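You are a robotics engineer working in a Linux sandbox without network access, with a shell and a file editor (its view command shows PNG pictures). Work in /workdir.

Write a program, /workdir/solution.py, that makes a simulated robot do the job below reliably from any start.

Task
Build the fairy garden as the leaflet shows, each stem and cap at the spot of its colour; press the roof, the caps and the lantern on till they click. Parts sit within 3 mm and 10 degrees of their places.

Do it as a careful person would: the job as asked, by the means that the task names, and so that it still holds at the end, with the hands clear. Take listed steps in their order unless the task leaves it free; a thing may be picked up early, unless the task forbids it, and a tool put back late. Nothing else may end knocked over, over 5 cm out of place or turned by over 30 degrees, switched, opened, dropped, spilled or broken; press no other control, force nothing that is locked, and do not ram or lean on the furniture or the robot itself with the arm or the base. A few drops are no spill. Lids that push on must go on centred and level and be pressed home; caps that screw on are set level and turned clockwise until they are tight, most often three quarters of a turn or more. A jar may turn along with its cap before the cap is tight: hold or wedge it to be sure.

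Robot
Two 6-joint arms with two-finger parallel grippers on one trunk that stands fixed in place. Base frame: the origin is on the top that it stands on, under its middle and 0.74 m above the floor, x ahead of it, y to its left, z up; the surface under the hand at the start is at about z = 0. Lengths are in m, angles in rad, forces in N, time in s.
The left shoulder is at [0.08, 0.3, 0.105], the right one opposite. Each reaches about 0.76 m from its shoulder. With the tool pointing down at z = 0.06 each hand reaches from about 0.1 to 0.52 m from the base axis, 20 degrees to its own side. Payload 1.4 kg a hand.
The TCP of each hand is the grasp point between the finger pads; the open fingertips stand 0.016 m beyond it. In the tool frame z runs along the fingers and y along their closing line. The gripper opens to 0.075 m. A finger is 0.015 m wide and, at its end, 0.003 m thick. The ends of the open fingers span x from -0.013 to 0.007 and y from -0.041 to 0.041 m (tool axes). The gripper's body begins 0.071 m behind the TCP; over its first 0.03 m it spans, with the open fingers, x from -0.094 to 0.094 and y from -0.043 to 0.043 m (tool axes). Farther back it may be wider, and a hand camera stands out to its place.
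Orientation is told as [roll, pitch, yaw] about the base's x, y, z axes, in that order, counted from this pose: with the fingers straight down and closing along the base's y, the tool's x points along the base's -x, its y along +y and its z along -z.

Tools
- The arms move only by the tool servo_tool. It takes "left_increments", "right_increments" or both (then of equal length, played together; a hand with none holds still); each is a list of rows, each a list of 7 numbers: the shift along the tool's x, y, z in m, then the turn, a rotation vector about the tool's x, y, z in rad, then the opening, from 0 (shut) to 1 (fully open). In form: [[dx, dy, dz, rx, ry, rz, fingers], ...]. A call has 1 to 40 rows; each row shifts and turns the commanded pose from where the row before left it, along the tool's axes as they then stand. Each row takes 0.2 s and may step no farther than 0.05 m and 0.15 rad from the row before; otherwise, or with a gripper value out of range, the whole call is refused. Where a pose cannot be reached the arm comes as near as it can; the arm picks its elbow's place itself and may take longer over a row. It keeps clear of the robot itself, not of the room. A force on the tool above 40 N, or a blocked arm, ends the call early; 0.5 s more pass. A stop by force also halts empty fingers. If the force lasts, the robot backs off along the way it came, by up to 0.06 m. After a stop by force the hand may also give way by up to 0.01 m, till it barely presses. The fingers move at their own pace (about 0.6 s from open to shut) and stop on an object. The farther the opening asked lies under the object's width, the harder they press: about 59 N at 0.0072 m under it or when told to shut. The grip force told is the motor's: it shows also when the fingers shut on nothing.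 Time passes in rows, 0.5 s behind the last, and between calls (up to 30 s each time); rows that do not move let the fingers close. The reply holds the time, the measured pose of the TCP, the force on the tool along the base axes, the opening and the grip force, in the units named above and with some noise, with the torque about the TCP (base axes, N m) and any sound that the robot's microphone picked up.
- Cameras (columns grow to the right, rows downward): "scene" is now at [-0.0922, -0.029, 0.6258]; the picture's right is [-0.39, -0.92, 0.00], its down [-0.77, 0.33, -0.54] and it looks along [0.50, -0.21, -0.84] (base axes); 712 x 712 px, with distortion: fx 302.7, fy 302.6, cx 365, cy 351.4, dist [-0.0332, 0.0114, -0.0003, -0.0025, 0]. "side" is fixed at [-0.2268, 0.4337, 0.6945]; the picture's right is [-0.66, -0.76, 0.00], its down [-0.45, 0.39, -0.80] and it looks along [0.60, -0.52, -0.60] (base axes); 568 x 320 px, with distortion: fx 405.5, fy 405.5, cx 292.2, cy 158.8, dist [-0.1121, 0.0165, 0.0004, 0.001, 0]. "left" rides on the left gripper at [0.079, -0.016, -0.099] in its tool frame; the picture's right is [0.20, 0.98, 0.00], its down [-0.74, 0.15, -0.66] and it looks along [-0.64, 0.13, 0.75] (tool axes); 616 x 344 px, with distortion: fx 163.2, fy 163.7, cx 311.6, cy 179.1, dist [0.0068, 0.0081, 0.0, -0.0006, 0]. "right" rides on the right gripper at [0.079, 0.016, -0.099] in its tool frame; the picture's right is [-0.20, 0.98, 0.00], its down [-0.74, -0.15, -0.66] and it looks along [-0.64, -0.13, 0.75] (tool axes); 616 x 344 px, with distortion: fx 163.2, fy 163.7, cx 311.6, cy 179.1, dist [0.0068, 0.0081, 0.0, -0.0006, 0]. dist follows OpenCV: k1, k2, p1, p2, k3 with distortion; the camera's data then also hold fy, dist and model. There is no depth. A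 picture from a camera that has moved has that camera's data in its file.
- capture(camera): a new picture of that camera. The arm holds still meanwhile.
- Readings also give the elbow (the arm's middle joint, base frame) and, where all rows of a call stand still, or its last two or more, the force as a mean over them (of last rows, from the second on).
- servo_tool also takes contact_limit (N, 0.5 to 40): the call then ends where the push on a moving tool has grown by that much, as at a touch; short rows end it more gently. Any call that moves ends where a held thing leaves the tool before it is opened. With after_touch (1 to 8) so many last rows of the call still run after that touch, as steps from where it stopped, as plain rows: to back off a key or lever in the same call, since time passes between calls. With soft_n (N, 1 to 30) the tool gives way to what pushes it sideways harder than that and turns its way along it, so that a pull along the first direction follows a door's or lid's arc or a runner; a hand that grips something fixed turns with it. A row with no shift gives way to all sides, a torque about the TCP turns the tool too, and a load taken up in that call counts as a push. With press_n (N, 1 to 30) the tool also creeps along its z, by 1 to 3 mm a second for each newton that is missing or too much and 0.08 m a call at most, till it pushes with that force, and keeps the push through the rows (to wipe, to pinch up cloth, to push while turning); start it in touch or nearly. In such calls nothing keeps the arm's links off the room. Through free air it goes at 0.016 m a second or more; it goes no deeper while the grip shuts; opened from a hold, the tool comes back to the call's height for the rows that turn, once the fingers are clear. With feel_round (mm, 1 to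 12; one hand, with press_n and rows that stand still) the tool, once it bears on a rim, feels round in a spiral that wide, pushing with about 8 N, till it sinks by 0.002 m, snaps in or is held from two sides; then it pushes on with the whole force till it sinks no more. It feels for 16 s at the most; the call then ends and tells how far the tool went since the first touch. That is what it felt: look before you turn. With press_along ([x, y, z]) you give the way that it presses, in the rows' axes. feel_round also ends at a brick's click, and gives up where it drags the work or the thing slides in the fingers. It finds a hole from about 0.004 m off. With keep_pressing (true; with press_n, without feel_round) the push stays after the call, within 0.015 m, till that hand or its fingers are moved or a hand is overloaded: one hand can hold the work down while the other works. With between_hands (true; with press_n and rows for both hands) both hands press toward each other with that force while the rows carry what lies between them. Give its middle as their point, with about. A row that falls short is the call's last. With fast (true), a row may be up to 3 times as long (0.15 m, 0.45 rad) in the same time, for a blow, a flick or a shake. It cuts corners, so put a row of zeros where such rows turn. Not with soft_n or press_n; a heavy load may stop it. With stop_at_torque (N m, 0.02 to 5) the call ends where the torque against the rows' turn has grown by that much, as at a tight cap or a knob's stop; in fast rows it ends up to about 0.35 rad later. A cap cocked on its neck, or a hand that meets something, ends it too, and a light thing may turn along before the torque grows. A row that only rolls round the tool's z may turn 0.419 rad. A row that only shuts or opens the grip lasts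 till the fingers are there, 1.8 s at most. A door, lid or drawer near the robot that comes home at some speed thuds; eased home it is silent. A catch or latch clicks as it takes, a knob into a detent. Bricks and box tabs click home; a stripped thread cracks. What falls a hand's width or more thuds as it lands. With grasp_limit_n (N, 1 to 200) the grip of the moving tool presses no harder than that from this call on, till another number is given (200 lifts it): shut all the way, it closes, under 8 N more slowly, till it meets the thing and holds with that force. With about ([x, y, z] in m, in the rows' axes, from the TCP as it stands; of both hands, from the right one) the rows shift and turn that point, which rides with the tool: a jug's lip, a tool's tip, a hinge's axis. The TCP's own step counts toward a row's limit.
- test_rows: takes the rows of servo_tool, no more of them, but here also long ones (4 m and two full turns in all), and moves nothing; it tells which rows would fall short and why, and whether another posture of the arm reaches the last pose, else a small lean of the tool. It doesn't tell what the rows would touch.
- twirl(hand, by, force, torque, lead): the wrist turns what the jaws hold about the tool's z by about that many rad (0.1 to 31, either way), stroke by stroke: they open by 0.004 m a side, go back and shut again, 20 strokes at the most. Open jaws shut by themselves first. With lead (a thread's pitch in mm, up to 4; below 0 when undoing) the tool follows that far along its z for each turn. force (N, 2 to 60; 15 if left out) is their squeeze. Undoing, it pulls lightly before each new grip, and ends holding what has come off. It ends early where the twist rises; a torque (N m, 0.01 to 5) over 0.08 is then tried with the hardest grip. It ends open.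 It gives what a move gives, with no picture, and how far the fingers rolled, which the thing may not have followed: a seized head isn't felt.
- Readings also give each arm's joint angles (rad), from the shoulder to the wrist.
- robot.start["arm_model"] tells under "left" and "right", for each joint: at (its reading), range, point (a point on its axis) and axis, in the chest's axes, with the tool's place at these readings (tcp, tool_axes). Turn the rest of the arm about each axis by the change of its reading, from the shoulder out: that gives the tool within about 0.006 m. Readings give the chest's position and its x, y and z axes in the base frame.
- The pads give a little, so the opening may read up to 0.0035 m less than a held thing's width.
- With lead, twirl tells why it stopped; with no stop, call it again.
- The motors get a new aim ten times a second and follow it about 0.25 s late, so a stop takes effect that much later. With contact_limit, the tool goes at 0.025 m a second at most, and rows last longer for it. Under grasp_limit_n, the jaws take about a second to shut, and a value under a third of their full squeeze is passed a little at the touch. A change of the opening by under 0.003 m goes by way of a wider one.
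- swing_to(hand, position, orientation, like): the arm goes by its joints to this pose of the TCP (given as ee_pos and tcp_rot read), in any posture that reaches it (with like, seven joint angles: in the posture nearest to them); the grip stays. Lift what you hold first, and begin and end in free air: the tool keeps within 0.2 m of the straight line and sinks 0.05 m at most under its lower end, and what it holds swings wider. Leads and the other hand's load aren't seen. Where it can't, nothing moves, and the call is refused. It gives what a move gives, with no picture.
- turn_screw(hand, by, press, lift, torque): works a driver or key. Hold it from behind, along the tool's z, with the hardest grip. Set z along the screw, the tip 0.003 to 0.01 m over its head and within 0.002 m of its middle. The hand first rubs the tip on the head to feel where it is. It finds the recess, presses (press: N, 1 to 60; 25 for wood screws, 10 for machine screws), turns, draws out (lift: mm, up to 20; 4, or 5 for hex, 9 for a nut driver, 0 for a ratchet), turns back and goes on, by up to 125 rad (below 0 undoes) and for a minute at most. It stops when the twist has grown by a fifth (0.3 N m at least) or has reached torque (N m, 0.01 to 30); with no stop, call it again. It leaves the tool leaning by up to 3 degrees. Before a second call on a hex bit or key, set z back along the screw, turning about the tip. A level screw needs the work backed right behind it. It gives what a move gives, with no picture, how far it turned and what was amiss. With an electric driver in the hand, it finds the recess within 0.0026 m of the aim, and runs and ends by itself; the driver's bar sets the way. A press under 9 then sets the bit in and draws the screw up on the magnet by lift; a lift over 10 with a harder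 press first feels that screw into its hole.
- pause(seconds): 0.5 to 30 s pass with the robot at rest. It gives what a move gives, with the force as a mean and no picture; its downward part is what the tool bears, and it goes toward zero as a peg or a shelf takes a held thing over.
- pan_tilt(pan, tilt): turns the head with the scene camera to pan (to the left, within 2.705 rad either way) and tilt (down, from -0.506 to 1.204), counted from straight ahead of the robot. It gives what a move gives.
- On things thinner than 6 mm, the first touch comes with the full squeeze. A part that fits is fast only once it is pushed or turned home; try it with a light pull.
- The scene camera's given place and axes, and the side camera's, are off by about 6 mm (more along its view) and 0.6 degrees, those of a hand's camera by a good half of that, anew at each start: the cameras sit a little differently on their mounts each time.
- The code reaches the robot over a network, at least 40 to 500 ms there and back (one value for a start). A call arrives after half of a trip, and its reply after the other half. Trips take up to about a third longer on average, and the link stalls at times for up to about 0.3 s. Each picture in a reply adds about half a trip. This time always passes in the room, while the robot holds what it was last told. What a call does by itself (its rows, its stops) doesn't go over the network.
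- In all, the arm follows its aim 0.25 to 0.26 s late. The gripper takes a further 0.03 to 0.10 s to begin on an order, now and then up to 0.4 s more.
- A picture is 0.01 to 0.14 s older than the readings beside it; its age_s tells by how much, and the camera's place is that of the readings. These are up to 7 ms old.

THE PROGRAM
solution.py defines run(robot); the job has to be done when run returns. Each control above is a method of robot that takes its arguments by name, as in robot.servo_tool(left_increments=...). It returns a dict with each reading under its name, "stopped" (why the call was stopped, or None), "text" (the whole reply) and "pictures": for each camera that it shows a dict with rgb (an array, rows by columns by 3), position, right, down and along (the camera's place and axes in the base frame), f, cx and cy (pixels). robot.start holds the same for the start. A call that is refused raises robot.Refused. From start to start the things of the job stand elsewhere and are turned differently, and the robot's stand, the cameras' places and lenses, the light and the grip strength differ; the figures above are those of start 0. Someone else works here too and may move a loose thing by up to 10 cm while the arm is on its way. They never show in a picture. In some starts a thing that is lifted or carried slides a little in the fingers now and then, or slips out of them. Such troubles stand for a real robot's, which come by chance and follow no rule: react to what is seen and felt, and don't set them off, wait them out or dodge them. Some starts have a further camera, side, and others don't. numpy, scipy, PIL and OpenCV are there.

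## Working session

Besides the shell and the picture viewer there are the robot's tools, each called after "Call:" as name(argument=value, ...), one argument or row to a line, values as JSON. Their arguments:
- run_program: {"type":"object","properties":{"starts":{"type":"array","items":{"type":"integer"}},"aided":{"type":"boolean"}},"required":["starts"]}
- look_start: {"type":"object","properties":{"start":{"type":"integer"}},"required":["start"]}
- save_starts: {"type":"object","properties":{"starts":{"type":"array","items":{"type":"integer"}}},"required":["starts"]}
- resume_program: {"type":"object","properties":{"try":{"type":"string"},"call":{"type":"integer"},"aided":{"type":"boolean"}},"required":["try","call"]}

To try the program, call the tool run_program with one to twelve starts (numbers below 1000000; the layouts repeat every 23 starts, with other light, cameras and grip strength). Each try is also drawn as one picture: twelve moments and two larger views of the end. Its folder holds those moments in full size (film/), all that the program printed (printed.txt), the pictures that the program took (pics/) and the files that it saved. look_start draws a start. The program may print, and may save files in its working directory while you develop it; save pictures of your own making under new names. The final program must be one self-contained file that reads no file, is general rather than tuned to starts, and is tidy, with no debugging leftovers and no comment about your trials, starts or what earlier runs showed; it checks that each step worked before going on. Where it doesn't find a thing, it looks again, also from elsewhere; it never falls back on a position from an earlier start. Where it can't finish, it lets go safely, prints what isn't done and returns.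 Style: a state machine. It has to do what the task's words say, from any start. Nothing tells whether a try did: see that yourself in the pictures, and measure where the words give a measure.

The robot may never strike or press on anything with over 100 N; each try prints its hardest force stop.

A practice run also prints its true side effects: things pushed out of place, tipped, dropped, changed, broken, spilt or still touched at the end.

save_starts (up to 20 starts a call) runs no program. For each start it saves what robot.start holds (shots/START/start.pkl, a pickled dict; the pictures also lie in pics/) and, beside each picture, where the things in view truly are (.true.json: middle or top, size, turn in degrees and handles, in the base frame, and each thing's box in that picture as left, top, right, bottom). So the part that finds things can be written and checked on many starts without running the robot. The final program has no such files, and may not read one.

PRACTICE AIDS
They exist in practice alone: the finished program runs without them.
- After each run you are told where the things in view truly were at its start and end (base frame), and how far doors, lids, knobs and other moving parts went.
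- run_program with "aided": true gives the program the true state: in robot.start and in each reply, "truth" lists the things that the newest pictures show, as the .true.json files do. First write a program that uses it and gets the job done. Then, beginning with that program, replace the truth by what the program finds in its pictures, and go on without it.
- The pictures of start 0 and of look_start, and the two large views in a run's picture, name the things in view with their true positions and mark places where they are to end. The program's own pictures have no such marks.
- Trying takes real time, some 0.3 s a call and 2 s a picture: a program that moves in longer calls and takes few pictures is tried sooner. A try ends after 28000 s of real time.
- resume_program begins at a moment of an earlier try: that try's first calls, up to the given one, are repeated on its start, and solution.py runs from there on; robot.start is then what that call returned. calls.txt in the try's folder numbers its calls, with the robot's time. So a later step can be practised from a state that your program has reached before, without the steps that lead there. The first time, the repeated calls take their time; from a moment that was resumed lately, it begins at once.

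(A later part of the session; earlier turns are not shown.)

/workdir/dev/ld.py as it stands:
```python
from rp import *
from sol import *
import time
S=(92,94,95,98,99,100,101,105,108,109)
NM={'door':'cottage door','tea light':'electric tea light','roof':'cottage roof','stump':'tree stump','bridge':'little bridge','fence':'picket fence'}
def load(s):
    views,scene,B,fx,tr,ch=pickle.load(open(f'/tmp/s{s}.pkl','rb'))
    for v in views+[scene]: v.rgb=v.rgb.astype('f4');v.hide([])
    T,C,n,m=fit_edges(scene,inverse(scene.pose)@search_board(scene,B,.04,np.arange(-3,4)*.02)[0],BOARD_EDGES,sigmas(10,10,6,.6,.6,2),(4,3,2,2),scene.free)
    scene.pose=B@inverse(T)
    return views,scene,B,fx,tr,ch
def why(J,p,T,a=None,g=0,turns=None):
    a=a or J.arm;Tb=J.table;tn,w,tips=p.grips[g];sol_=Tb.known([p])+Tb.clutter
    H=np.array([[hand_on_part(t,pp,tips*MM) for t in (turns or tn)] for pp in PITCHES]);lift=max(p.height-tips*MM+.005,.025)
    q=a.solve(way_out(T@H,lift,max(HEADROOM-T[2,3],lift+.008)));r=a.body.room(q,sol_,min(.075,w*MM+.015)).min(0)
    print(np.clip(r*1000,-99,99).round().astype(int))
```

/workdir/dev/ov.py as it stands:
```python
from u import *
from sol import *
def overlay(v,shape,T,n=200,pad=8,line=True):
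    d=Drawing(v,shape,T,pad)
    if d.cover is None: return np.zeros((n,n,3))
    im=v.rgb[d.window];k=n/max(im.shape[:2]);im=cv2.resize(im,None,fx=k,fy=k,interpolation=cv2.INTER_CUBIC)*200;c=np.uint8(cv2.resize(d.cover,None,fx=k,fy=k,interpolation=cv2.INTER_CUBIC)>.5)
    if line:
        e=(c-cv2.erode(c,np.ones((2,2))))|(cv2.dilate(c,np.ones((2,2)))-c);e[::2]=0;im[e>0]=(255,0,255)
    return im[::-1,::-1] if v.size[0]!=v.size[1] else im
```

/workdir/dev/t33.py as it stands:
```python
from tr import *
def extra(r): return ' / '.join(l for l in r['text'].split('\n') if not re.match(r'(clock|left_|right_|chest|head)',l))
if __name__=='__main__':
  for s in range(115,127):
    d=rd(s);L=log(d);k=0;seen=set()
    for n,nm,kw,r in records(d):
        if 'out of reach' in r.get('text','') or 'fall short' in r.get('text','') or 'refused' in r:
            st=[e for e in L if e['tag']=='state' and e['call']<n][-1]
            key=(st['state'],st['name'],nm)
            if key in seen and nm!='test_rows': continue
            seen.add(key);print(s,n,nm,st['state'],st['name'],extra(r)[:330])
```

Call:
run_program(
  starts=[127,128,129,130,131,132,133,134,135,136,137,145],
  aided=true,
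)

```text
start 127: the program ran to its end; ended at 1093 s after 727 calls; force stops 0; side effects: none; picture: runs/018_start127/film.png
truly, at the start (base frame, m): garden base middle [0.293, -0.29, 0.015], turned -99.0 degrees; electric tea light middle [0.168, -0.088, 0.017], turned -66.0 degrees; lower storey middle [0.296, -0.039, 0.023], turned -105.0 degrees; upper storey middle [0.394, -0.077, 0.019], turned -92.0 degrees; chimney pot middle [0.452, -0.102, 0.01], turned -120.0 degrees; cottage door middle [0.108, 0.006, 0.025], turned -87.0 degrees; picket fence middle [0.148, 0.008, 0.021], turned -87.0 degrees; picket fence middle [0.188, 0.01, 0.021], turned -87.0 degrees; picket fence middle [0.228, 0.012, 0.021], turned -87.0 degrees; tall stem middle [0.356, -0.479, 0.03], turned -102.0 degrees; medium stem middle [0.396, -0.575, 0.023], turned -117.0 degrees; short stem middle [0.378, -0.634, 0.016], turned -108.0 degrees; lamp post middle [0.47, -0.463, 0.033], turned -82.0 degrees; tree stump middle [0.554, -0.591, 0.01], turned -74.0 degrees; little bridge middle [0.139, -0.463, 0.016], turned -111.0 degrees; cottage roof middle [0.522, 0.021, 0.032], turned -111.0 degrees
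truly, at the end (base frame, m): garden base middle [0.293, -0.29, 0.015], turned -99.0 degrees; electric tea light middle [0.341, -0.221, 0.037], turned -120.0 degrees; lower storey middle [0.34, -0.221, 0.043], turned -98.0 degrees; upper storey middle [0.34, -0.221, 0.078], turned -99.0 degrees; chimney pot middle [0.34, -0.221, 0.156], turned -114.0 degrees; cottage door middle [0.306, -0.216, 0.033], turned -98.0 degrees; picket fence middle [0.209, -0.339, 0.029], turned 81.0 degrees; picket fence middle [0.227, -0.233, 0.029], turned -99.0 degrees; picket fence middle [0.235, -0.177, 0.029], turned -99.0 degrees; tall stem middle [0.34, -0.35, 0.05], turned -81.0 degrees; medium stem middle [0.326, -0.408, 0.043], turned -95.0 degrees; short stem middle [0.27, -0.395, 0.036], turned -85.0 degrees; lamp post middle [0.282, -0.168, 0.053], turned -59.0 degrees; tree stump middle [0.216, -0.393, 0.03], turned -111.0 degrees; little bridge middle [0.259, -0.297, 0.029], turned -99.0 degrees; cottage roof middle [0.34, -0.221, 0.122], turned -149.0 degrees
roof: the fingers don't get round it
the garden is built
cpu 30 calls 728

start 128: the program ran to its end; ended at 1239 s after 770 calls; force stops 0; side effects: none; picture: runs/018_start128/film.png
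truly, at the start (base frame, m): garden base middle [0.319, -0.384, 0.015], turned -82.0 degrees; electric tea light middle [0.221, -0.179, 0.017], turned -106.0 degrees; lower storey middle [0.296, -0.154, 0.023], turned -81.0 degrees; upper storey middle [0.407, -0.177, 0.019], turned -84.0 degrees; chimney pot middle [0.361, -0.12, 0.01], turned -85.0 degrees; cottage door middle [0.092, -0.064, 0.025], turned -104.0 degrees; picket fence middle [0.131, -0.074, 0.021], turned -104.0 degrees; picket fence middle [0.17, -0.083, 0.021], turned -104.0 degrees; picket fence middle [0.209, -0.093, 0.021], turned -104.0 degrees; tall stem middle [0.458, -0.468, 0.03], turned -62.0 degrees; medium stem middle [0.37, -0.626, 0.023], turned -92.0 degrees; short stem middle [0.259, -0.644, 0.016], turned -91.0 degrees; lamp post middle [0.417, -0.598, 0.033], turned -76.0 degrees; tree stump middle [0.421, -0.698, 0.01], turned -102.0 degrees; little bridge middle [0.104, -0.589, 0.016], turned -70.0 degrees; cottage roof middle [0.517, -0.077, 0.032], turned -66.0 degrees
truly, at the end (base frame, m): garden base middle [0.319, -0.384, 0.015], turned -82.0 degrees; electric tea light middle [0.344, -0.305, 0.037], turned -145.0 degrees; lower storey middle [0.344, -0.305, 0.043], turned -80.0 degrees; upper storey middle [0.344, -0.305, 0.078], turned -81.0 degrees; chimney pot middle [0.344, -0.304, 0.156], turned 148.0 degrees; cottage door middle [0.092, -0.064, 0.025], turned -104.0 degrees; picket fence middle [0.231, -0.293, 0.029], turned 98.0 degrees; picket fence middle [0.239, -0.349, 0.029], turned 99.0 degrees; picket fence middle [0.209, -0.092, 0.021], turned -104.0 degrees; tall stem middle [0.381, -0.427, 0.05], turned -55.0 degrees; medium stem middle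 [0.386, -0.487, 0.043], turned -84.0 degrees; short stem middle [0.328, -0.491, 0.036], turned -68.0 degrees; lamp post middle [0.272, -0.271, 0.053], turned -40.0 degrees; tree stump middle [0.276, -0.505, 0.03], turned -110.0 degrees; little bridge middle [0.289, -0.401, 0.029], turned -82.0 degrees; cottage roof middle [0.344, -0.305, 0.122], turned -103.0 degrees
door: not found
door: not found
door: not found
blue cap: the fingers don't get round it
blue cap: the arm was held up
blue cap: the fingers don't get round it
blue cap: the fingers don't get round it
fence: no way to grip it
fence: no way to grip it
fence: no way to grip it
fence: no way to grip it
fence: no way to grip it
fence: no way to grip it
fence: no way to grip it
fence: no way to grip it
fence: no way to grip it
not done: door, fence
cpu 84 calls 771

start 129: the program ran to its end; ended at 1231 s after 739 calls; force stops 1, the hardest at 40 N; side effects: none; picture: runs/018_start129/film.png
truly, at the start (base frame, m): garden base middle [0.342, -0.19, 0.015], turned -77.0 degrees; electric tea light middle [0.161, 0.025, 0.017], turned -126.0 degrees; lower storey middle [0.279, 0.032, 0.023], turned -104.0 degrees; upper storey middle [0.388, 0.017, 0.019], turned -106.0 degrees; chimney pot middle [0.467, 0.002, 0.01], turned -77.0 degrees; cottage door middle [0.224, 0.124, 0.025], turned -93.0 degrees; picket fence middle [0.264, 0.122, 0.021], turned -93.0 degrees; picket fence middle [0.304, 0.12, 0.021], turned -93.0 degrees; picket fence middle [0.344, 0.118, 0.021], turned -93.0 degrees; tall stem middle [0.348, -0.384, 0.03], turned -104.0 degrees; medium stem middle [0.393, -0.448, 0.023], turned -102.0 degrees; short stem middle [0.321, -0.506, 0.016], turned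 -83.0 degrees; lamp post middle [0.493, -0.377, 0.033], turned -111.0 degrees; tree stump middle [0.581, -0.474, 0.01], turned -123.0 degrees; cottage roof middle [0.425, 0.111, 0.032], turned -90.0 degrees; toadstool cap middle [0.272, -0.393, 0.012], turned -84.0 degrees
truly, at the end (base frame, m): garden base middle [0.342, -0.19, 0.015], turned -77.0 degrees; electric tea light middle [0.36, -0.11, 0.037], turned -158.0 degrees; lower storey middle [0.36, -0.11, 0.043], turned -77.0 degrees; upper storey middle [0.36, -0.11, 0.078], turned -76.0 degrees; chimney pot middle [0.359, -0.11, 0.156], turned -65.0 degrees; cottage door middle [0.326, -0.117, 0.033], turned -77.0 degrees; picket fence middle [0.247, -0.107, 0.029], turned -78.0 degrees; picket fence middle [0.259, -0.162, 0.029], turned -77.0 degrees; picket fence middle [0.283, -0.267, 0.029], turned 102.0 degrees; tall stem middle [0.408, -0.229, 0.05], turned -76.0 degrees; medium stem middle [0.417, -0.288, 0.043], turned -31.0 degrees; short stem middle [0.359, -0.297, 0.036], turned -56.0 degrees; lamp post middle [0.286, -0.082, 0.053], turned 126.0 degrees; tree stump middle [0.308, -0.315, 0.03], turned -111.0 degrees; little bridge middle [0.313, -0.21, 0.029], turned -78.0 degrees; cottage roof middle [0.36, -0.11, 0.122], turned -108.0 degrees
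medium stem: it has slid in the fingers
lantern: the fingers don't get round it
blue cap: stopped in row 7 (right hand): the force on the tool passed its limit at 40 N (the readings are from after the stop); the commanded pose is now the measured one
the garden is built
cpu 36 calls 740

start 130: the program ran to its end; ended at 1013 s after 669 calls; force stops 0; side effects: none; picture: runs/018_start130/film.png
truly, at the start (base frame, m): garden base middle [0.293, -0.286, 0.015], turned -91.0 degrees; electric tea light middle [0.102, -0.137, 0.017], turned -55.0 degrees; lower storey middle [0.277, -0.093, 0.023], turned -72.0 degrees; upper storey middle [0.37, -0.09, 0.019], turned -79.0 degrees; chimney pot middle [0.46, -0.207, 0.01], turned -78.0 degrees; cottage door middle [0.212, 0.001, 0.025], turned -75.0 degrees; picket fence middle [0.25, 0.011, 0.021], turned -75.0 degrees; picket fence middle [0.289, 0.022, 0.021], turned -75.0 degrees; picket fence middle [0.328, 0.032, 0.021], turned -75.0 degrees; tall stem middle [0.459, -0.441, 0.03], turned -105.0 degrees; medium stem middle [0.382, -0.561, 0.023], turned -86.0 degrees; short stem middle [0.445, -0.609, 0.016], turned -58.0 degrees; lamp post middle [0.384, -0.517, 0.033], turned -92.0 degrees; tree stump middle [0.547, -0.582, 0.01], turned -66.0 degrees; little bridge middle [0.149, -0.431, 0.016], turned -79.0 degrees; cottage roof middle [0.419, 0.025, 0.032], turned -91.0 degrees
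truly, at the end (base frame, m): garden base middle [0.293, -0.286, 0.015], turned -91.0 degrees; electric tea light middle [0.33, -0.211, 0.037], turned -101.0 degrees; lower storey middle [0.33, -0.211, 0.043], turned -91.0 degrees; upper storey middle [0.33, -0.211, 0.078], turned -91.0 degrees; chimney pot middle [0.33, -0.211, 0.156], turned -36.0 degrees; cottage door middle [0.295, -0.211, 0.033], turned -91.0 degrees; picket fence middle [0.22, -0.183, 0.029], turned -91.0 degrees; picket fence middle [0.219, -0.239, 0.029], turned -91.0 degrees; picket fence middle [0.218, -0.347, 0.029], turned 89.0 degrees; tall stem middle [0.348, -0.339, 0.05], turned -92.0 degrees; medium stem middle [0.343, -0.399, 0.043], turned -72.0 degrees; short stem middle [0.285, -0.394, 0.036], turned -48.0 degrees; lamp post middle [0.265, -0.168, 0.053], turned 40.0 degrees; tree stump middle [0.231, -0.399, 0.03], turned -111.0 degrees; little bridge middle [0.26, -0.298, 0.029], turned -91.0 degrees; cottage roof middle [0.33, -0.211, 0.122], turned -122.0 degrees
the garden is built
cpu 36 calls 670

start 131: the program ran to its end; ended at 1192 s after 629 calls; force stops 0; side effects: none; picture: runs/018_start131/film.png
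truly, at the start (base frame, m): garden base middle [0.342, -0.291, 0.015], turned -98.0 degrees; electric tea light middle [0.182, -0.132, 0.017], turned -55.0 degrees; lower storey middle [0.285, -0.086, 0.023], turned -94.0 degrees; upper storey middle [0.399, -0.093, 0.019], turned -90.0 degrees; chimney pot middle [0.523, -0.09, 0.01], turned -69.0 degrees; cottage door middle [0.107, 0.025, 0.025], turned -89.0 degrees; picket fence middle [0.147, 0.026, 0.021], turned -89.0 degrees; picket fence middle [0.187, 0.026, 0.021], turned -89.0 degrees; picket fence middle [0.227, 0.027, 0.021], turned -89.0 degrees; tall stem middle [0.349, -0.473, 0.03], turned -87.0 degrees; medium stem middle [0.261, -0.533, 0.023], turned -70.0 degrees; short stem middle [0.319, -0.63, 0.016], turned -62.0 degrees; lamp post middle [0.385, -0.53, 0.033], turned -72.0 degrees; tree stump middle [0.454, -0.627, 0.01], turned -85.0 degrees; little bridge middle [0.164, -0.539, 0.016], turned -79.0 degrees; cottage roof middle [0.352, 0.007, 0.032], turned -89.0 degrees
truly, at the end (base frame, m): garden base middle [0.342, -0.291, 0.015], turned -98.0 degrees; electric tea light middle [0.387, -0.221, 0.037], turned -105.0 degrees; lower storey middle [0.388, -0.221, 0.043], turned -97.0 degrees; upper storey middle [0.387, -0.221, 0.078], turned -98.0 degrees; chimney pot middle [0.387, -0.222, 0.156], turned -76.0 degrees; cottage door middle [0.353, -0.216, 0.033], turned -98.0 degrees; picket fence middle [0.275, -0.236, 0.029], turned -98.0 degrees; picket fence middle [0.282, -0.181, 0.029], turned 82.0 degrees; picket fence middle [0.26, -0.343, 0.029], turned -98.0 degrees; tall stem middle [0.391, -0.35, 0.05], turned -66.0 degrees; medium stem middle [0.378, -0.409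, 0.043], turned -45.0 degrees; short stem middle [0.322, -0.397, 0.036], turned -25.0 degrees; lamp post middle [0.328, -0.17, 0.053], turned 56.0 degrees; tree stump middle [0.267, -0.396, 0.03], turned -68.0 degrees; little bridge middle [0.309, -0.299, 0.029], turned 82.0 degrees; cottage roof middle [0.387, -0.221, 0.122], turned -127.0 degrees
the garden is built
cpu 27 calls 630

start 132: the program ran to its end; ended at 1216 s after 698 calls; force stops 0; side effects: none; picture: runs/018_start132/film.png
truly, at the start (base frame, m): garden base middle [0.305, -0.383, 0.015], turned -96.0 degrees; electric tea light middle [0.225, -0.154, 0.017], turned -125.0 degrees; lower storey middle [0.298, -0.18, 0.023], turned -77.0 degrees; upper storey middle [0.375, -0.164, 0.019], turned -88.0 degrees; chimney pot middle [0.449, -0.229, 0.01], turned -122.0 degrees; cottage door middle [0.226, -0.071, 0.025], turned -88.0 degrees; picket fence middle [0.266, -0.069, 0.021], turned -88.0 degrees; picket fence middle [0.306, -0.068, 0.021], turned -88.0 degrees; picket fence middle [0.346, -0.066, 0.021], turned -88.0 degrees; tall stem middle [0.249, -0.568, 0.03], turned -62.0 degrees; medium stem middle [0.466, -0.527, 0.023], turned -79.0 degrees; short stem middle [0.407, -0.686, 0.016], turned -82.0 degrees; lamp post middle [0.398, -0.616, 0.033], turned -101.0 degrees; tree stump middle [0.474, -0.724, 0.01], turned -63.0 degrees; little bridge middle [0.173, -0.587, 0.016], turned -71.0 degrees; cottage roof middle [0.479, -0.104, 0.032], turned -97.0 degrees
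truly, at the end (base frame, m): garden base middle [0.305, -0.383, 0.015], turned -96.0 degrees; electric tea light middle [0.35, -0.313, 0.037], turned -161.0 degrees; lower storey middle [0.349, -0.313, 0.043], turned -97.0 degrees; upper storey middle [0.349, -0.313, 0.078], turned -96.0 degrees; chimney pot middle [0.349, -0.313, 0.156], turned 170.0 degrees; cottage door middle [0.315, -0.308, 0.033], turned -96.0 degrees; picket fence middle [0.225, -0.437, 0.029], turned 84.0 degrees; picket fence middle [0.303, -0.068, 0.021], turned -88.0 degrees; picket fence middle [0.242, -0.274, 0.029], turned -96.0 degrees; tall stem middle [0.355, -0.441, 0.05], turned -38.0 degrees; medium stem middle [0.345, -0.5, 0.043], turned -68.0 degrees; short stem middle [0.287, -0.49, 0.036], turned -72.0 degrees; lamp post middle [0.288, -0.263, 0.053], turned -79.0 degrees; tree stump middle [0.233, -0.49, 0.03], turned -69.0 degrees; little bridge middle [0.272, -0.392, 0.029], turned -96.0 degrees; cottage roof middle [0.349, -0.313, 0.122], turned -134.0 degrees
chimney pot: not gripped
blue cap: the arm was held up
blue cap: the fingers don't get round it
fence: not gripped
fence: no way to grip it
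fence: no way to grip it
fence: no way to grip it
fence: no way to grip it
fence: no way to grip it
fence: no way to grip it
fence: no way to grip it
fence: no way to grip it
not done: fence
cpu 70 calls 699

start 133: the program ran to its end; ended at 1054 s after 692 calls; force stops 0; side effects: none; picture: runs/018_start133/film.png
truly, at the start (base frame, m): garden base middle [0.331, -0.382, 0.015], turned -85.0 degrees; electric tea light middle [0.182, -0.181, 0.017], turned -125.0 degrees; lower storey middle [0.298, -0.187, 0.023], turned -89.0 degrees; upper storey middle [0.375, -0.141, 0.019], turned -88.0 degrees; chimney pot middle [0.458, -0.235, 0.01], turned -80.0 degrees; cottage door middle [0.17, -0.097, 0.025], turned -92.0 degrees; picket fence middle [0.21, -0.099, 0.021], turned -92.0 degrees; picket fence middle [0.25, -0.1, 0.021], turned -92.0 degrees; picket fence middle [0.29, -0.101, 0.021], turned -92.0 degrees; tall stem middle [0.378, -0.575, 0.03], turned -61.0 degrees; medium stem middle [0.35, -0.661, 0.023], turned -66.0 degrees; short stem middle [0.345, -0.709, 0.016], turned -100.0 degrees; lamp post middle [0.426, -0.562, 0.033], turned -104.0 degrees; tree stump middle [0.525, -0.734, 0.01], turned -110.0 degrees; little bridge middle [0.185, -0.639, 0.016], turned -90.0 degrees; cottage roof middle [0.533, -0.083, 0.032], turned -80.0 degrees
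truly, at the end (base frame, m): garden base middle [0.331, -0.382, 0.015], turned -85.0 degrees; electric tea light middle [0.359, -0.304, 0.037], turned -148.0 degrees; lower storey middle [0.36, -0.304, 0.043], turned -88.0 degrees; upper storey middle [0.36, -0.304, 0.078], turned -85.0 degrees; chimney pot middle [0.36, -0.304, 0.156], turned -73.0 degrees; cottage door middle [0.326, -0.307, 0.033], turned -85.0 degrees; picket fence middle [0.247, -0.287, 0.029], turned 95.0 degrees; picket fence middle [0.253, -0.343, 0.029], turned 96.0 degrees; picket fence middle [0.262, -0.45, 0.029], turned 95.0 degrees; tall stem middle [0.391, -0.429, 0.05], turned -41.0 degrees; medium stem middle [0.392, -0.489, 0.043], turned -46.0 degrees; short stem middle [0.334, -0.49, 0.036], turned -79.0 degrees; lamp post middle [0.29, -0.267, 0.053], turned -82.0 degrees; tree stump middle [0.281, -0.501, 0.03], turned -55.0 degrees; little bridge middle [0.3, -0.397, 0.029], turned -85.0 degrees; cottage roof middle [0.36, -0.304, 0.122], turned -103.0 degrees
yellow cap: not gripped
the garden is built
cpu 34 calls 693

start 134: the program ran to its end; ended at 1036 s after 616 calls; force stops 0; side effects: none; picture: runs/018_start134/film.png
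truly, at the start (base frame, m): garden base middle [0.331, -0.288, 0.015], turned -106.0 degrees; electric tea light middle [0.086, -0.152, 0.017], turned -90.0 degrees; lower storey middle [0.291, -0.085, 0.023], turned -90.0 degrees; upper storey middle [0.369, -0.084, 0.019], turned -91.0 degrees; chimney pot middle [0.492, -0.094, 0.01], turned -90.0 degrees; cottage door middle [0.224, -0.003, 0.025], turned -85.0 degrees; picket fence middle [0.264, 0.001, 0.021], turned -85.0 degrees; picket fence middle [0.303, 0.004, 0.021], turned -85.0 degrees; picket fence middle [0.343, 0.007, 0.021], turned -85.0 degrees; tall stem middle [0.391, -0.481, 0.03], turned -102.0 degrees; medium stem middle [0.392, -0.527, 0.023], turned -62.0 degrees; short stem middle [0.25, -0.484, 0.016], turned -129.0 degrees; lamp post middle [0.466, -0.485, 0.033], turned -67.0 degrees; tree stump middle [0.518, -0.607, 0.01], turned -93.0 degrees; little bridge middle [0.156, -0.477, 0.016], turned -72.0 degrees; cottage roof middle [0.432, 0.003, 0.032], turned -89.0 degrees
truly, at the end (base frame, m): garden base middle [0.331, -0.288, 0.015], turned -106.0 degrees; electric tea light middle [0.387, -0.226, 0.037], turned -136.0 degrees; lower storey middle [0.387, -0.226, 0.043], turned -105.0 degrees; upper storey middle [0.386, -0.226, 0.078], turned -103.0 degrees; chimney pot middle [0.386, -0.226, 0.156], turned -105.0 degrees; cottage door middle [0.353, -0.217, 0.033], turned -106.0 degrees; picket fence middle [0.242, -0.327, 0.029], turned -106.0 degrees; picket fence middle [0.272, -0.223, 0.029], turned -106.0 degrees; picket fence middle [0.288, -0.169, 0.029], turned -106.0 degrees; tall stem middle [0.37, -0.354, 0.05], turned -88.0 degrees; medium stem middle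 [0.349, -0.41, 0.043], turned -48.0 degrees; short stem middle [0.295, -0.39, 0.036], turned -115.0 degrees; lamp post middle [0.335, -0.166, 0.053], turned 142.0 degrees; tree stump middle [0.241, -0.38, 0.03], turned -110.0 degrees; little bridge middle [0.296, -0.291, 0.029], turned -106.0 degrees; cottage roof middle [0.386, -0.226, 0.122], turned -106.0 degrees
blue cap: the fingers don't get round it
the garden is built
cpu 29 calls 617

start 135: the program ran to its end; ended at 1097 s after 648 calls; force stops 0; side effects: none; picture: runs/018_start135/film.png
truly, at the start (base frame, m): garden base middle [0.325, -0.294, 0.015], turned -92.0 degrees; electric tea light middle [0.124, -0.099, 0.017], turned -82.0 degrees; lower storey middle [0.296, -0.109, 0.023], turned -90.0 degrees; upper storey middle [0.399, -0.082, 0.019], turned -77.0 degrees; chimney pot middle [0.48, -0.194, 0.01], turned -120.0 degrees; cottage door middle [0.201, 0.005, 0.025], turned -82.0 degrees; picket fence middle [0.241, 0.011, 0.021], turned -82.0 degrees; picket fence middle [0.28, 0.017, 0.021], turned -82.0 degrees; picket fence middle [0.32, 0.022, 0.021], turned -82.0 degrees; tall stem middle [0.363, -0.48, 0.03], turned -109.0 degrees; medium stem middle [0.364, -0.567, 0.023], turned -84.0 degrees; short stem middle [0.413, -0.616, 0.016], turned -118.0 degrees; lamp post middle [0.412, -0.497, 0.033], turned -109.0 degrees; tree stump middle [0.526, -0.502, 0.01], turned -70.0 degrees; little bridge middle [0.205, -0.517, 0.016], turned -82.0 degrees; cottage roof middle [0.41, 0.01, 0.032], turned -90.0 degrees
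truly, at the end (base frame, m): garden base middle [0.325, -0.294, 0.015], turned -92.0 degrees; electric tea light middle [0.363, -0.221, 0.037], turned -143.0 degrees; lower storey middle [0.363, -0.22, 0.043], turned -90.0 degrees; upper storey middle [0.364, -0.22, 0.078], turned -91.0 degrees; chimney pot middle [0.364, -0.22, 0.156], turned -167.0 degrees; cottage door middle [0.328, -0.219, 0.033], turned -91.0 degrees; picket fence middle [0.252, -0.246, 0.029], turned -92.0 degrees; picket fence middle [0.253, -0.19, 0.029], turned -92.0 degrees; picket fence middle [0.248, -0.354, 0.029], turned 88.0 degrees; tall stem middle [0.379, -0.348, 0.05], turned -81.0 degrees; medium stem middle [0.373, -0.408, 0.043], turned -54.0 degrees; short stem middle [0.315, -0.402, 0.036], turned -104.0 degrees; lamp post middle [0.298, -0.175, 0.053], turned 27.0 degrees; tree stump middle [0.261, -0.406, 0.03], turned -87.0 degrees; little bridge middle [0.292, -0.306, 0.029], turned -92.0 degrees; cottage roof middle [0.364, -0.22, 0.122], turned -122.0 degrees
the garden is built
cpu 29 calls 649

start 136: the program ran to its end; ended at 1303 s after 680 calls; force stops 0; side effects: none; picture: runs/018_start136/film.png
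truly, at the start (base frame, m): garden base middle [0.339, -0.179, 0.015], turned -83.0 degrees; electric tea light middle [0.188, -0.031, 0.017], turned -119.0 degrees; lower storey middle [0.291, 0.039, 0.023], turned -80.0 degrees; upper storey middle [0.407, 0.034, 0.019], turned -96.0 degrees; chimney pot middle [0.477, -0.085, 0.01], turned -94.0 degrees; cottage door middle [0.162, 0.128, 0.025], turned -87.0 degrees; picket fence middle [0.202, 0.13, 0.021], turned -87.0 degrees; picket fence middle [0.242, 0.132, 0.021], turned -87.0 degrees; picket fence middle [0.282, 0.134, 0.021], turned -87.0 degrees; tall stem middle [0.374, -0.385, 0.03], turned -95.0 degrees; medium stem middle [0.352, -0.467, 0.023], turned -91.0 degrees; short stem middle [0.401, -0.552, 0.016], turned -116.0 degrees; lamp post middle [0.421, -0.363, 0.033], turned -114.0 degrees; tree stump middle [0.458, -0.516, 0.01], turned -61.0 degrees; little bridge middle [0.214, -0.463, 0.016], turned -86.0 degrees; cottage roof middle [0.504, 0.121, 0.032], turned -109.0 degrees
truly, at the end (base frame, m): garden base middle [0.339, -0.179, 0.015], turned -83.0 degrees; electric tea light middle [0.365, -0.1, 0.037], turned -156.0 degrees; lower storey middle [0.366, -0.1, 0.043], turned -82.0 degrees; upper storey middle [0.365, -0.1, 0.078], turned -81.0 degrees; chimney pot middle [0.365, -0.1, 0.156], turned -118.0 degrees; cottage door middle [0.331, -0.105, 0.033], turned -81.0 degrees; picket fence middle [0.253, -0.088, 0.029], turned -83.0 degrees; picket fence middle [0.273, -0.25, 0.029], turned -83.0 degrees; picket fence middle [0.26, -0.143, 0.029], turned -83.0 degrees; tall stem middle [0.402, -0.223, 0.05], turned -55.0 degrees; medium stem middle [0.405, -0.283,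 0.043], turned -66.0 degrees; short stem middle [0.347, -0.287, 0.036], turned -19.0 degrees; lamp post middle [0.295, -0.066, 0.053], turned 12.0 degrees; tree stump middle [0.294, -0.3, 0.03], turned -37.0 degrees; little bridge middle [0.309, -0.195, 0.029], turned 97.0 degrees; cottage roof middle [0.365, -0.1, 0.122], turned -118.0 degrees
the garden is built
cpu 31 calls 681

start 137: the program ran to its end; ended at 1030 s after 688 calls; force stops 0; side effects: none; picture: runs/018_start137/film.png
truly, at the start (base frame, m): garden base middle [0.271, -0.294, 0.015], turned -96.0 degrees; electric tea light middle [0.123, -0.134, 0.017], turned -98.0 degrees; lower storey middle [0.301, -0.078, 0.023], turned -81.0 degrees; upper storey middle [0.39, -0.09, 0.019], turned -82.0 degrees; chimney pot middle [0.433, -0.173, 0.01], turned -73.0 degrees; cottage door middle [0.226, 0.008, 0.025], turned -80.0 degrees; picket fence middle [0.265, 0.015, 0.021], turned -80.0 degrees; picket fence middle [0.305, 0.022, 0.021], turned -80.0 degrees; picket fence middle [0.344, 0.029, 0.021], turned -80.0 degrees; tall stem middle [0.372, -0.496, 0.03], turned -111.0 degrees; medium stem middle [0.384, -0.57, 0.023], turned -73.0 degrees; short stem middle [0.508, -0.557, 0.016], turned -83.0 degrees; lamp post middle [0.429, -0.455, 0.033], turned -59.0 degrees; tree stump middle [0.563, -0.532, 0.01], turned -100.0 degrees; little bridge middle [0.157, -0.563, 0.016], turned -110.0 degrees; cottage roof middle [0.493, 0.02, 0.032], turned -105.0 degrees
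truly, at the end (base frame, m): garden base middle [0.271, -0.294, 0.015], turned -96.0 degrees; electric tea light middle [0.315, -0.224, 0.037], turned -141.0 degrees; lower storey middle [0.314, -0.223, 0.043], turned -97.0 degrees; upper storey middle [0.314, -0.223, 0.078], turned -94.0 degrees; chimney pot middle [0.314, -0.223, 0.156], turned -51.0 degrees; cottage door middle [0.28, -0.219, 0.033], turned -96.0 degrees; picket fence middle [0.202, -0.24, 0.029], turned -96.0 degrees; picket fence middle [0.19, -0.348, 0.029], turned 84.0 degrees; picket fence middle [0.208, -0.185, 0.029], turned -96.0 degrees; tall stem middle [0.32, -0.352, 0.05], turned -101.0 degrees; medium stem middle [0.31, -0.411, 0.043], turned -51.0 degrees; short stem middle [0.253, -0.4, 0.036], turned -105.0 degrees; lamp post middle [0.253, -0.173, 0.053], turned 114.0 degrees; tree stump middle [0.199, -0.401, 0.03], turned 180.0 degrees; little bridge middle [0.237, -0.303, 0.029], turned 83.0 degrees; cottage roof middle [0.314, -0.223, 0.122], turned -127.0 degrees
the garden is built
cpu 28 calls 689

start 145: the program ran to its end; ended at 1057 s after 662 calls; force stops 0; side effects: none; picture: runs/018_start145/film.png
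truly, at the start (base frame, m): garden base middle [0.259, -0.336, 0.015], turned -93.0 degrees; electric tea light middle [0.152, -0.149, 0.017], turned -61.0 degrees; lower storey middle [0.288, -0.14, 0.023], turned -123.0 degrees; upper storey middle [0.452, -0.251, 0.019], turned -112.0 degrees; chimney pot middle [0.356, -0.15, 0.01], turned -93.0 degrees; cottage door middle [0.087, -0.059, 0.025], turned -71.0 degrees; picket fence middle [0.125, -0.046, 0.021], turned -71.0 degrees; picket fence middle [0.163, -0.033, 0.021], turned -71.0 degrees; picket fence middle [0.201, -0.02, 0.021], turned -71.0 degrees; tall stem middle [0.476, -0.473, 0.03], turned -80.0 degrees; medium stem middle [0.436, -0.487, 0.023], turned -96.0 degrees; short stem middle [0.465, -0.65, 0.016], turned -97.0 degrees; lamp post middle [0.481, -0.531, 0.033], turned -58.0 degrees; tree stump middle [0.445, -0.699, 0.01], turned -85.0 degrees; little bridge middle [0.33, -0.545, 0.016], turned -103.0 degrees; cottage roof middle [0.484, -0.025, 0.032], turned -86.0 degrees
truly, at the end (base frame, m): garden base middle [0.259, -0.336, 0.015], turned -93.0 degrees; electric tea light middle [0.299, -0.264, 0.037], turned -92.0 degrees; lower storey middle [0.298, -0.263, 0.043], turned -89.0 degrees; upper storey middle [0.299, -0.263, 0.078], turned -90.0 degrees; chimney pot middle [0.299, -0.263, 0.156], turned -109.0 degrees; cottage door middle [0.264, -0.261, 0.033], turned -93.0 degrees; picket fence middle [0.19, -0.231, 0.029], turned 88.0 degrees; picket fence middle [0.187, -0.287, 0.029], turned -93.0 degrees; picket fence middle [0.182, -0.394, 0.029], turned 87.0 degrees; tall stem middle [0.312, -0.391, 0.05], turned -82.0 degrees; medium stem middle [0.305,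 -0.451, 0.043], turned -98.0 degrees; short stem middle [0.248, -0.444, 0.036], turned -82.0 degrees; lamp post middle [0.234, -0.217, 0.053], turned 179.0 degrees; tree stump middle [0.194, -0.448, 0.03], turned -14.0 degrees; little bridge middle [0.226, -0.347, 0.029], turned -93.0 degrees; cottage roof middle [0.299, -0.263, 0.122], turned -102.0 degrees
the garden is built
cpu 33 calls 663
```

```bash
cd /workdir; cd dev; export OMP_NUM_THREADS=1 OPENBLAS_NUM_THREADS=1; python lg.py 127,128,129,132
```

```text
018_start127  | 38 door r s-9 p-0.05 t180 r9/9 4.3 6.3 F5/0.8 F10/0.5 | 67 tea light r s-6 p-0.15 t150 r9/9 [rev fence q0.51 1mm] 5.3 F5/0.6 F10/0.4 S(0.9 0.6 0.6)c0.8 | 97 lower storey r s-6 p-0.15 t120 r9/9 | 99 lower storey r s-6 p-0.15 t120 r9/9 4.7 F5/1.4 F10/1.1 S(0.7 -1.1 1.6)c0.7 -0.7 0.9 6.0 F5/1.4 | 158 upper storey r s-6 p-0.15 t120 r9/9 5.2 F5/1.9 F10/1.5 S(0.6 -0.7 2.1)c0.7 -0.4 5.3 F5/1.2 | 214 roof r s-9 p-0.60 t120 r9/9 !224 grasp the fingers don't ge | 225 roof r s-13 p-0.60 t150 r9/9 6.7 F7/-2.0 F12/-2.8 F18/-6.8C | 258 chimney pot r s-9 p-0.30 t105 r7/5 1.1 6.9 F5/0.8 F10/0.1 | 297 lamp post r s-8 p0.00 t165 r9/9 5.0 F5/-0.1 | 326 tall stem r s-6 p-0.15 t60 r9/9 -0.6 5.1 F5/2.7 F10/0.9 | 368 medium stem r s-6 p-0.30 t45 r9/9 -0.1 5.3 F5/2.0 F10/0.9 | 411 short stem r s-9 p-0.60 t30 r9/9 0.3 2.3 5.5 F5/0.9 | 451 lantern r s-8 p-0.15 t60 r7/7 4.7 F7/0.6C | 475 purple cap r s-7 p-0.15 t45 r4/9 5.0 F7/1.8 F12/1.3 F18/-0.1C | 507 yellow cap r s-8 p-0.15 t45 r4/9 6.0 F7/0.2 F12/-1.0 F18/-2.3C | 533 blue cap r s-8 p0.00 t120 r4/9 4.7 F7/0.3 F12/-0.6 F18/-1.7C | 563 stump r s-11 p-0.60 t60 r9/8 3.4 8.0 F5/-0.2 | 588 bridge r s-8 p0.15 t-180 r9/8 2.8 5.3 F5/0.4 S(0.3 -0.8 1.0)c0.9 | 619 fence r s-11 p-0.25 t180 r9/3 0.5 3.5 6.4 F5/1.1 F10/0.8 | 657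 fence r s-7 p-0.15 t180 r9/9 3.0 5.6 F5/1.3 F10/1.0 S(0.9 -0.1 1.5)c0.9 | 690 fence r s-7 p-0.00 t180 r9/9 3.6 6.4 F5/0.2 V q1.04(1.3 -2.1 0.0|0.0 0.0 0.0) V q0.83(0.9 3.6 -0.0|-0.0 0.0 2.1) V q0.86(-0.8 -2.2 0.0|-0.0 0.0 0.0)
018_start128  !56 seek not found | 57 tea light r s-6 p-0.15 t120 r9/9 5.9 F5/0.2 S(0.7 2.2 0.0)c0.7 5.0 F5/-0.7 F10/-1.4 S(1.6 2.9 -0.6)c0.2 -2.4 5.0 F5/0.4 F10/-1.9 S(1.1 3.3 -1.3)c1.0 !139 seek not found !159 seek not found | 160 lower storey r s-6 p0.00 t120 r9/9 4.9 F5/1.2 F10/0.4 S(-0.1 -1.0 2.0)c0.6 -0.6 2.9 6.0 F5/1.6 | 211 upper storey r s-6 p-0.15 t90 r9/9 5.8 F5/1.0 F10/0.7 S(-0.2 -0.2 1.7)c0.8 | 241 roof r s-8 p-0.45 t120 r9/9 3.9 8.6 | 265 chimney pot r s-10 p-0.30 t-150 r7/5 5.2 F5/-0.7 | 295 lamp post r s-8 p-0.45 t45 r9/7 3.3 5.9 F5/-0.2 | 328 tall stem r s-6 p-0.30 t60 r9/9 6.0 F5/0.1 | 362 medium stem r s-6 p-0.30 t45 r9/9 5.6 F5/0.8 F10/-1.5 | 393 short stem r s-6 p-0.15 t30 r9/9 6.1 F5/1.6 F10/-0.5 | 423 lantern r s-11 p-0.60 t60 r7/9 3.8 7.1 F7/-2.0C | 449 purple cap r s-8 p-0.15 t30 r4/9 0.8 5.2 F7/1.0 F12/0.1 F18/-2.1C | 489 yellow cap r s-8 p-0.15 t30 r4/9 3.3 7.3 F7/-1.1 F12/-2.6 F18/-4.1C | 519 blue cap r s-11 p-0.60 t-0 r4/9 !531 grasp the fingers don't ge | 533 blue cap r s-14 p-0.75 t30 r5/9 !540 grasp the arm was held up | 541 blue cap r s-15 p0.45 t120 r4/9 !553 grasp the fingers don't ge | 554 blue cap r s-16 p-0.75 t-30 r5/9 !567 grasp the fingers don't ge | 568 blue cap r s-20 p0.60 t135 r4/9 4.1 7.8 F7/-3.5 F12/-5.9C | 595 stump r s-9 p-0.60 t45 r9/8 2.3 6.8 F5/-1.8 | 628 bridge r s-8 p0.15 t0 r9/8 2.7 3.2 F5/0.2 | 659 fence r s-8 p0.15 t180 r9/9 [rev fence q0.67 5mm] 1.9 2.5 1.1 1.0 3.6 6.6 F5/-1.6 | 719 fence r s-6 p-0.05 t180 r9/9 1.9 3.6 F5/-0.1 | 748 fence r s-6 p-0.05 t180 r9/9 [rev fence q-0.45 1mm] !758 make_room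 no way to grip it !760 make_room no way to grip it !761 make_room no way to grip it !762 make_room no way to grip it !763 make_room no way to grip it !764 make_room no way to grip it !765 make_room no way to grip it !766 make_room no way to grip it !767 make_room no way to grip it
018_start129  | 38 door r s-9 p-0.25 t90 r8/9 1.8 2.0 5.0 F5/-1.0 | 74 tea light r s-6 p-0.15 t150 r9/9 7.6 F5/-1.6 | 103 lower storey r s-6 p-0.15 t120 r9/9 | 106 lower storey r s-7 p-0.15 t120 r9/9 5.0 F5/0.9 F10/0.7 S(0.5 -0.7 1.1)c0.9 | 140 upper storey r s-7 p-0.30 t120 r9/9 [rev upper storey q-2.88 10mm] | 151 upper storey r s-7 p-0.15 t120 r9/9 | 153 upper storey r s-7 p-0.15 t150 r9/9 5.9 F5/1.0 F10/0.6 S(0.2 0.2 1.3)c0.9 | 182 roof r s-8 p-0.60 t135 r9/9 7.6 F7/-2.3C | 214 chimney pot r s-10 p-0.45 t105 r7/5 6.8 F5/-1.1 | 242 lamp post r s-8 p0.00 t-30 r9/9 2.6 9.9 F5/-0.3 | 267 tall stem r s-6 p-0.15 t75 r9/9 7.1 F5/1.1 F10/-0.7 | 300 medium stem r s-6 p-0.15 t60 r9/9 !313 carry it has slid in the f | 322 short stem r s-6 p-0.30 t60 r9/9 8.3 F5/0.6 F10/-0.9 | 353 medium stem r s-7 p-0.15 t15 r9/9 6.0 F5/-0.4 | 384 lantern r s-9 p-0.45 t60 r7/6 | 386 lantern r s-9 p-0.45 t60 r7/6 !396 grasp the fingers don't ge | 398 purple cap r s-8 p-0.15 t60 r4/9 5.1 F7/0.4 F12/-0.4 F18/-1.5C | 425 yellow cap r s-8 p-0.15 t60 r4/9 3.2 7.1 F7/-1.6 F12/-2.0 F18/-3.3C | 452 blue cap r s-11 p-0.60 t15 r4/9 !455 grasp stopped in row 7 (ri | 457 lantern r s-11 p-0.45 t-0 r7/6 6.1 F7/-1.6C | 488 blue cap r s-13 p0.30 t120 r3/9 4.0 8.5 F7/-2.9 F12/-3.4 F18/-4.8C | 516 stump r s-8 p-0.60 t75 r9/9 2.8 2.9 3.1 6.4 F5/-2.0 S(1.0 3.7 -2.0)c1.0 | 551 bridge r s-10 p0.15 t0 r5/8 2.4 3.1 5.2 F5/-2.0 | 598 fence r s-12 p-0.35 t180 r9/3 1.4 5.2 F5/-0.0 F10/-1.9 | 644 fence r s-10 p-0.40 t180 r9/9 1.9 5.9 F5/1.0 F10/-1.9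 | 674 fence r s-12 p-0.45 t180 r9/9 1.4 1.5 5.0 F5/-0.3 F10/-1.6 V q1.08(0.9 2.3 -0.0|-0.0 0.0 2.1) V q0.84(1.5 2.0 0.0|-0.1 0.0 0.0)
018_start132  | 38 door r s-6 p-0.05 t90 r8/9 2.4 7.2 F5/-0.6 | 71 tea light r s-6 p-0.15 t135 r9/9 5.2 F5/0.7 F10/-0.2 S(0.4 -0.4 1.0)c0.9 | 100 lower storey r s-6 p-0.15 t120 r9/9 | 102 lower storey r s-6 p-0.15 t105 r9/9 4.9 F5/1.1 F10/0.7 S(0.0 -1.3 1.5)c0.7 -0.3 6.3 F5/0.8 | 152 upper storey r s-6 p-0.15 t105 r9/9 5.5 F5/0.7 F10/0.2 S(-0.4 -0.8 1.3)c0.9 | 184 roof r s-7 p-0.45 t120 r9/9 7.5 F7/-2.2C | 212 chimney pot r s-9 p-0.30 t90 r7/5 !221 grasp not gripped | 224 chimney pot r s-10 p-0.30 t180 r7/5 [rev chimney pot q-48.07 6mm] | 234 chimney pot r s-10 p-0.30 t165 r7/5 7.5 F5/0.1 | 265 lamp post r s-9 p0.00 t165 r9/9 2.2 5.2 F5/0.9 F10/-1.3 | 295 tall stem r s-6 p-0.15 t45 r9/9 5.5 F5/1.0 F10/-0.4 | 325 medium stem r s-7 p-0.30 t60 r9/9 1.4 6.1 F5/0.3 F10/-1.0 | 365 short stem r s-8 p-0.45 t45 r9/9 6.1 F5/0.2 | 394 lantern r s-9 p-0.30 t60 r7/9 | 397 lantern r s-10 p-0.30 t60 r7/9 4.8 | 426 purple cap r s-8 p-0.15 t60 r4/9 5.6 F7/1.2 F12/0.4 F18/-1.1C | 455 yellow cap r s-8 p-0.15 t45 r4/9 6.5 F7/-0.4 F12/-1.4 F18/-3.2C | 485 blue cap r s-9 p-0.60 t30 r5/9 !488 grasp the arm was held up | 489 blue cap r s-12 p-0.60 t-15 r5/9 !502 grasp the fingers don't ge | 503 blue cap r s-14 p0.45 t135 r4/9 4.4 8.0 F7/-2.8 F12/-3.8 F18/-5.8C | 537 stump r s-9 p-0.60 t45 r9/9 2.4 3.8 4.8 F5/-1.8 | 578 bridge r s-8 p0.15 t-0 r9/8 2.0 4.8 F5/0.4 | 605 fence r s-12 p-0.35 t180 r9/3 2.9 6.4 F5/0.4 | 634 fence r s-10 p-0.35 t180 r9/9 [rev fence q0.16 1mm] | 644 fence r s-25 p0.92 t90 r2/9 STOP !656 grasp not gripped | 659 fence r s-6 p-0.05 t180 r9/9 2.3 5.5 F5/0.1 !688 make_room no way to grip it !689 make_room no way to grip it !690 make_room no way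 to grip it !691 make_room no way to grip it !693 make_room no way to grip it !694 make_room no way to grip it !695 make_room no way to grip it !696 make_room no way to grip it
```

```bash
cd /workdir/dev; export OMP_NUM_THREADS=1 OPENBLAS_NUM_THREADS=1; cat mv.py; python mv.py 018; cat tr.py calls.py job.py
```

```text
from lg import *
def moves(d):
    last={};out=[]
    for n,nm,kw,r in records(d):
        T=r.get('truth') or []
        if nm not in('capture','start'): continue
        for x in T:
            if x['name'] in('picket fence','toadstool cap'): continue
            if x['name'] in last:
                m,y=last[x['name']];g=norm(np.subtract(x['centre'],y['centre']))
                if g>.004 and max(x['foot_top_z'][0],y['foot_top_z'][0])<.007: out.append(f"{x['name']} {m}-{n} {g*1000:.0f}mm yaw{x['yaw']-y['yaw']:.0f} tilt{x['tilt']}")
            last[x['name']]=n,x
    return out
if __name__=='__main__':
    for d in sorted(glob.glob(f'../runs/{sys.argv[1]}_*')): print(d[8:],moves(d)[:14])
018_start127 []
018_start128 []
018_start129 ['upper storey 140-142 80mm yaw-3 tilt0']
018_start130 ['lower storey 66-68 61mm yaw1 tilt0']
018_start131 []
018_start132 ['chimney pot 214-226 54mm yaw-2 tilt0']
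018_start133 ['tree stump 495-502 8mm yaw6 tilt11', 'tree stump 502-512 232mm yaw19 tilt0', 'little bridge 547-557 534mm yaw6 tilt0']
018_start134 []
018_start135 []
018_start136 []
018_start137 []
018_start145 []
# believed vs true poses
from lg import *
K={p.name:p for p in sum(kit(),[])}
def tname(n): return NM.get(n,'toadstool cap' if 'cap' in n else n)
def truths(d):
    return {n:r.get('truth') or [] for n,nm,kw,r in records(d) if nm in('capture','start')}
def tboard(T):
    b=[x for x in T if x['name']=='garden base']
    return flat(*b[0]['centre'][:2],np.radians(b[0]['yaw'])) if b else None
def err(T,name,P,B):
    """true middle minus believed middle, in believed frame, by way of the board"""
    Bt=tboard(T)
    if Bt is None: return None
    c=apply(P,K[name].middle);c_=[(apply(B@inverse(Bt),x['centre']),x) for x in T if x['name']==tname(name)]
    if not c_: return None
    p,x=min(c_,key=lambda e:norm(e[0]-c))
    return (p-c,x) if norm(p-c)<.03 else None
def detail(s,name,a=0,b=1e9):
    d=rd(s);TR=truths(d);B=None;nm=None;L=log(d)
    B=[e for e in L if e['tag']=='sight'][0]['old']
    for e in L:
        t=e['tag']
        if t=='state': nm=e['name']
        if t=='sight' and e['board'] is not None: B=e['board']
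        if nm!=name or not a<=e['call']<=b: continue
        if t in('measure','above','verify'):
            r=err(TR.get(e['call'],[]),name,e['T'],B);R=(e['T']@e.get('pinch',np.eye(4)))[:3,:3]
            print(e['call'],t,r and ((r[0]@R*1000).round(1),'tilt',r[1]['tilt']))
        if t=='probe': print(e['call'],'   probe',(e['at']*1000).round(1),e['force'],np.degrees(rotvec(e['part'][:3,:3]@flat(0,0,-yaw_of(e['part']))[:3,:3])).round(1))
if __name__=='__main__': detail(sys.argv[1],sys.argv[2],*map(int,sys.argv[3:]))
from t33 import *
def calls(s,a,b,side='right'):
    d=rd(s);T,ch=trace(d,side);L=log(d)
    for c in T:
        if a<=c['n']<=b:
            st=[e for e in L if e['tag']=='state' and e['call']<c['n']][-1]['state'];tg=[e for e in L if e['call']==c['n'] and e['tag'] in('nudge','follow')]
            print(c['n'],st,len(c['aims']),tg and tg[0]['tag'][0],tg and (tg[0]['e']*1000).round().astype(int),'q',c['q'].round(2),np.round(c['r'][side+'_ee_pos'],3),c['r'][side+'_contact_force'],c['r'][side+'_opening'],re.sub(r'(right|left) joints allow[^/]*','',extra(c['r']))[:60])
if __name__=='__main__': calls(sys.argv[1],int(sys.argv[2]),int(sys.argv[3]),*sys.argv[4:])
# the Job of a recorded try at a given call (own code)
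from lg import *
import types
def job(s,call,own=True):
    d=rd(s);m=types.ModuleType('m');src=open(d+'/solution.py' if own else '/workdir/dev/sol.py').read().split('# dev tail')[0];exec(compile(src,'m','exec'),m.__dict__)
    R=Replay(d,call+1,strict=True);m.print=lambda *a:None;got={}
    def L(tag,**k):
        if tag=='state': got['J']=sys._getframe(1).f_locals.get('job') or sys._getframe(1).f_locals.get('self')
    m.LOG=L;pic=m.Arm.picture;got['v']=[]
    def p(a): v=pic(a);got['v'].append(v);got['v']=got['v'][:14]+got['v'][14:][-3:];return v
    m.Arm.picture=p
    try: m.run(R)
    except End: pass
    return got['J'],got['v'],m
```

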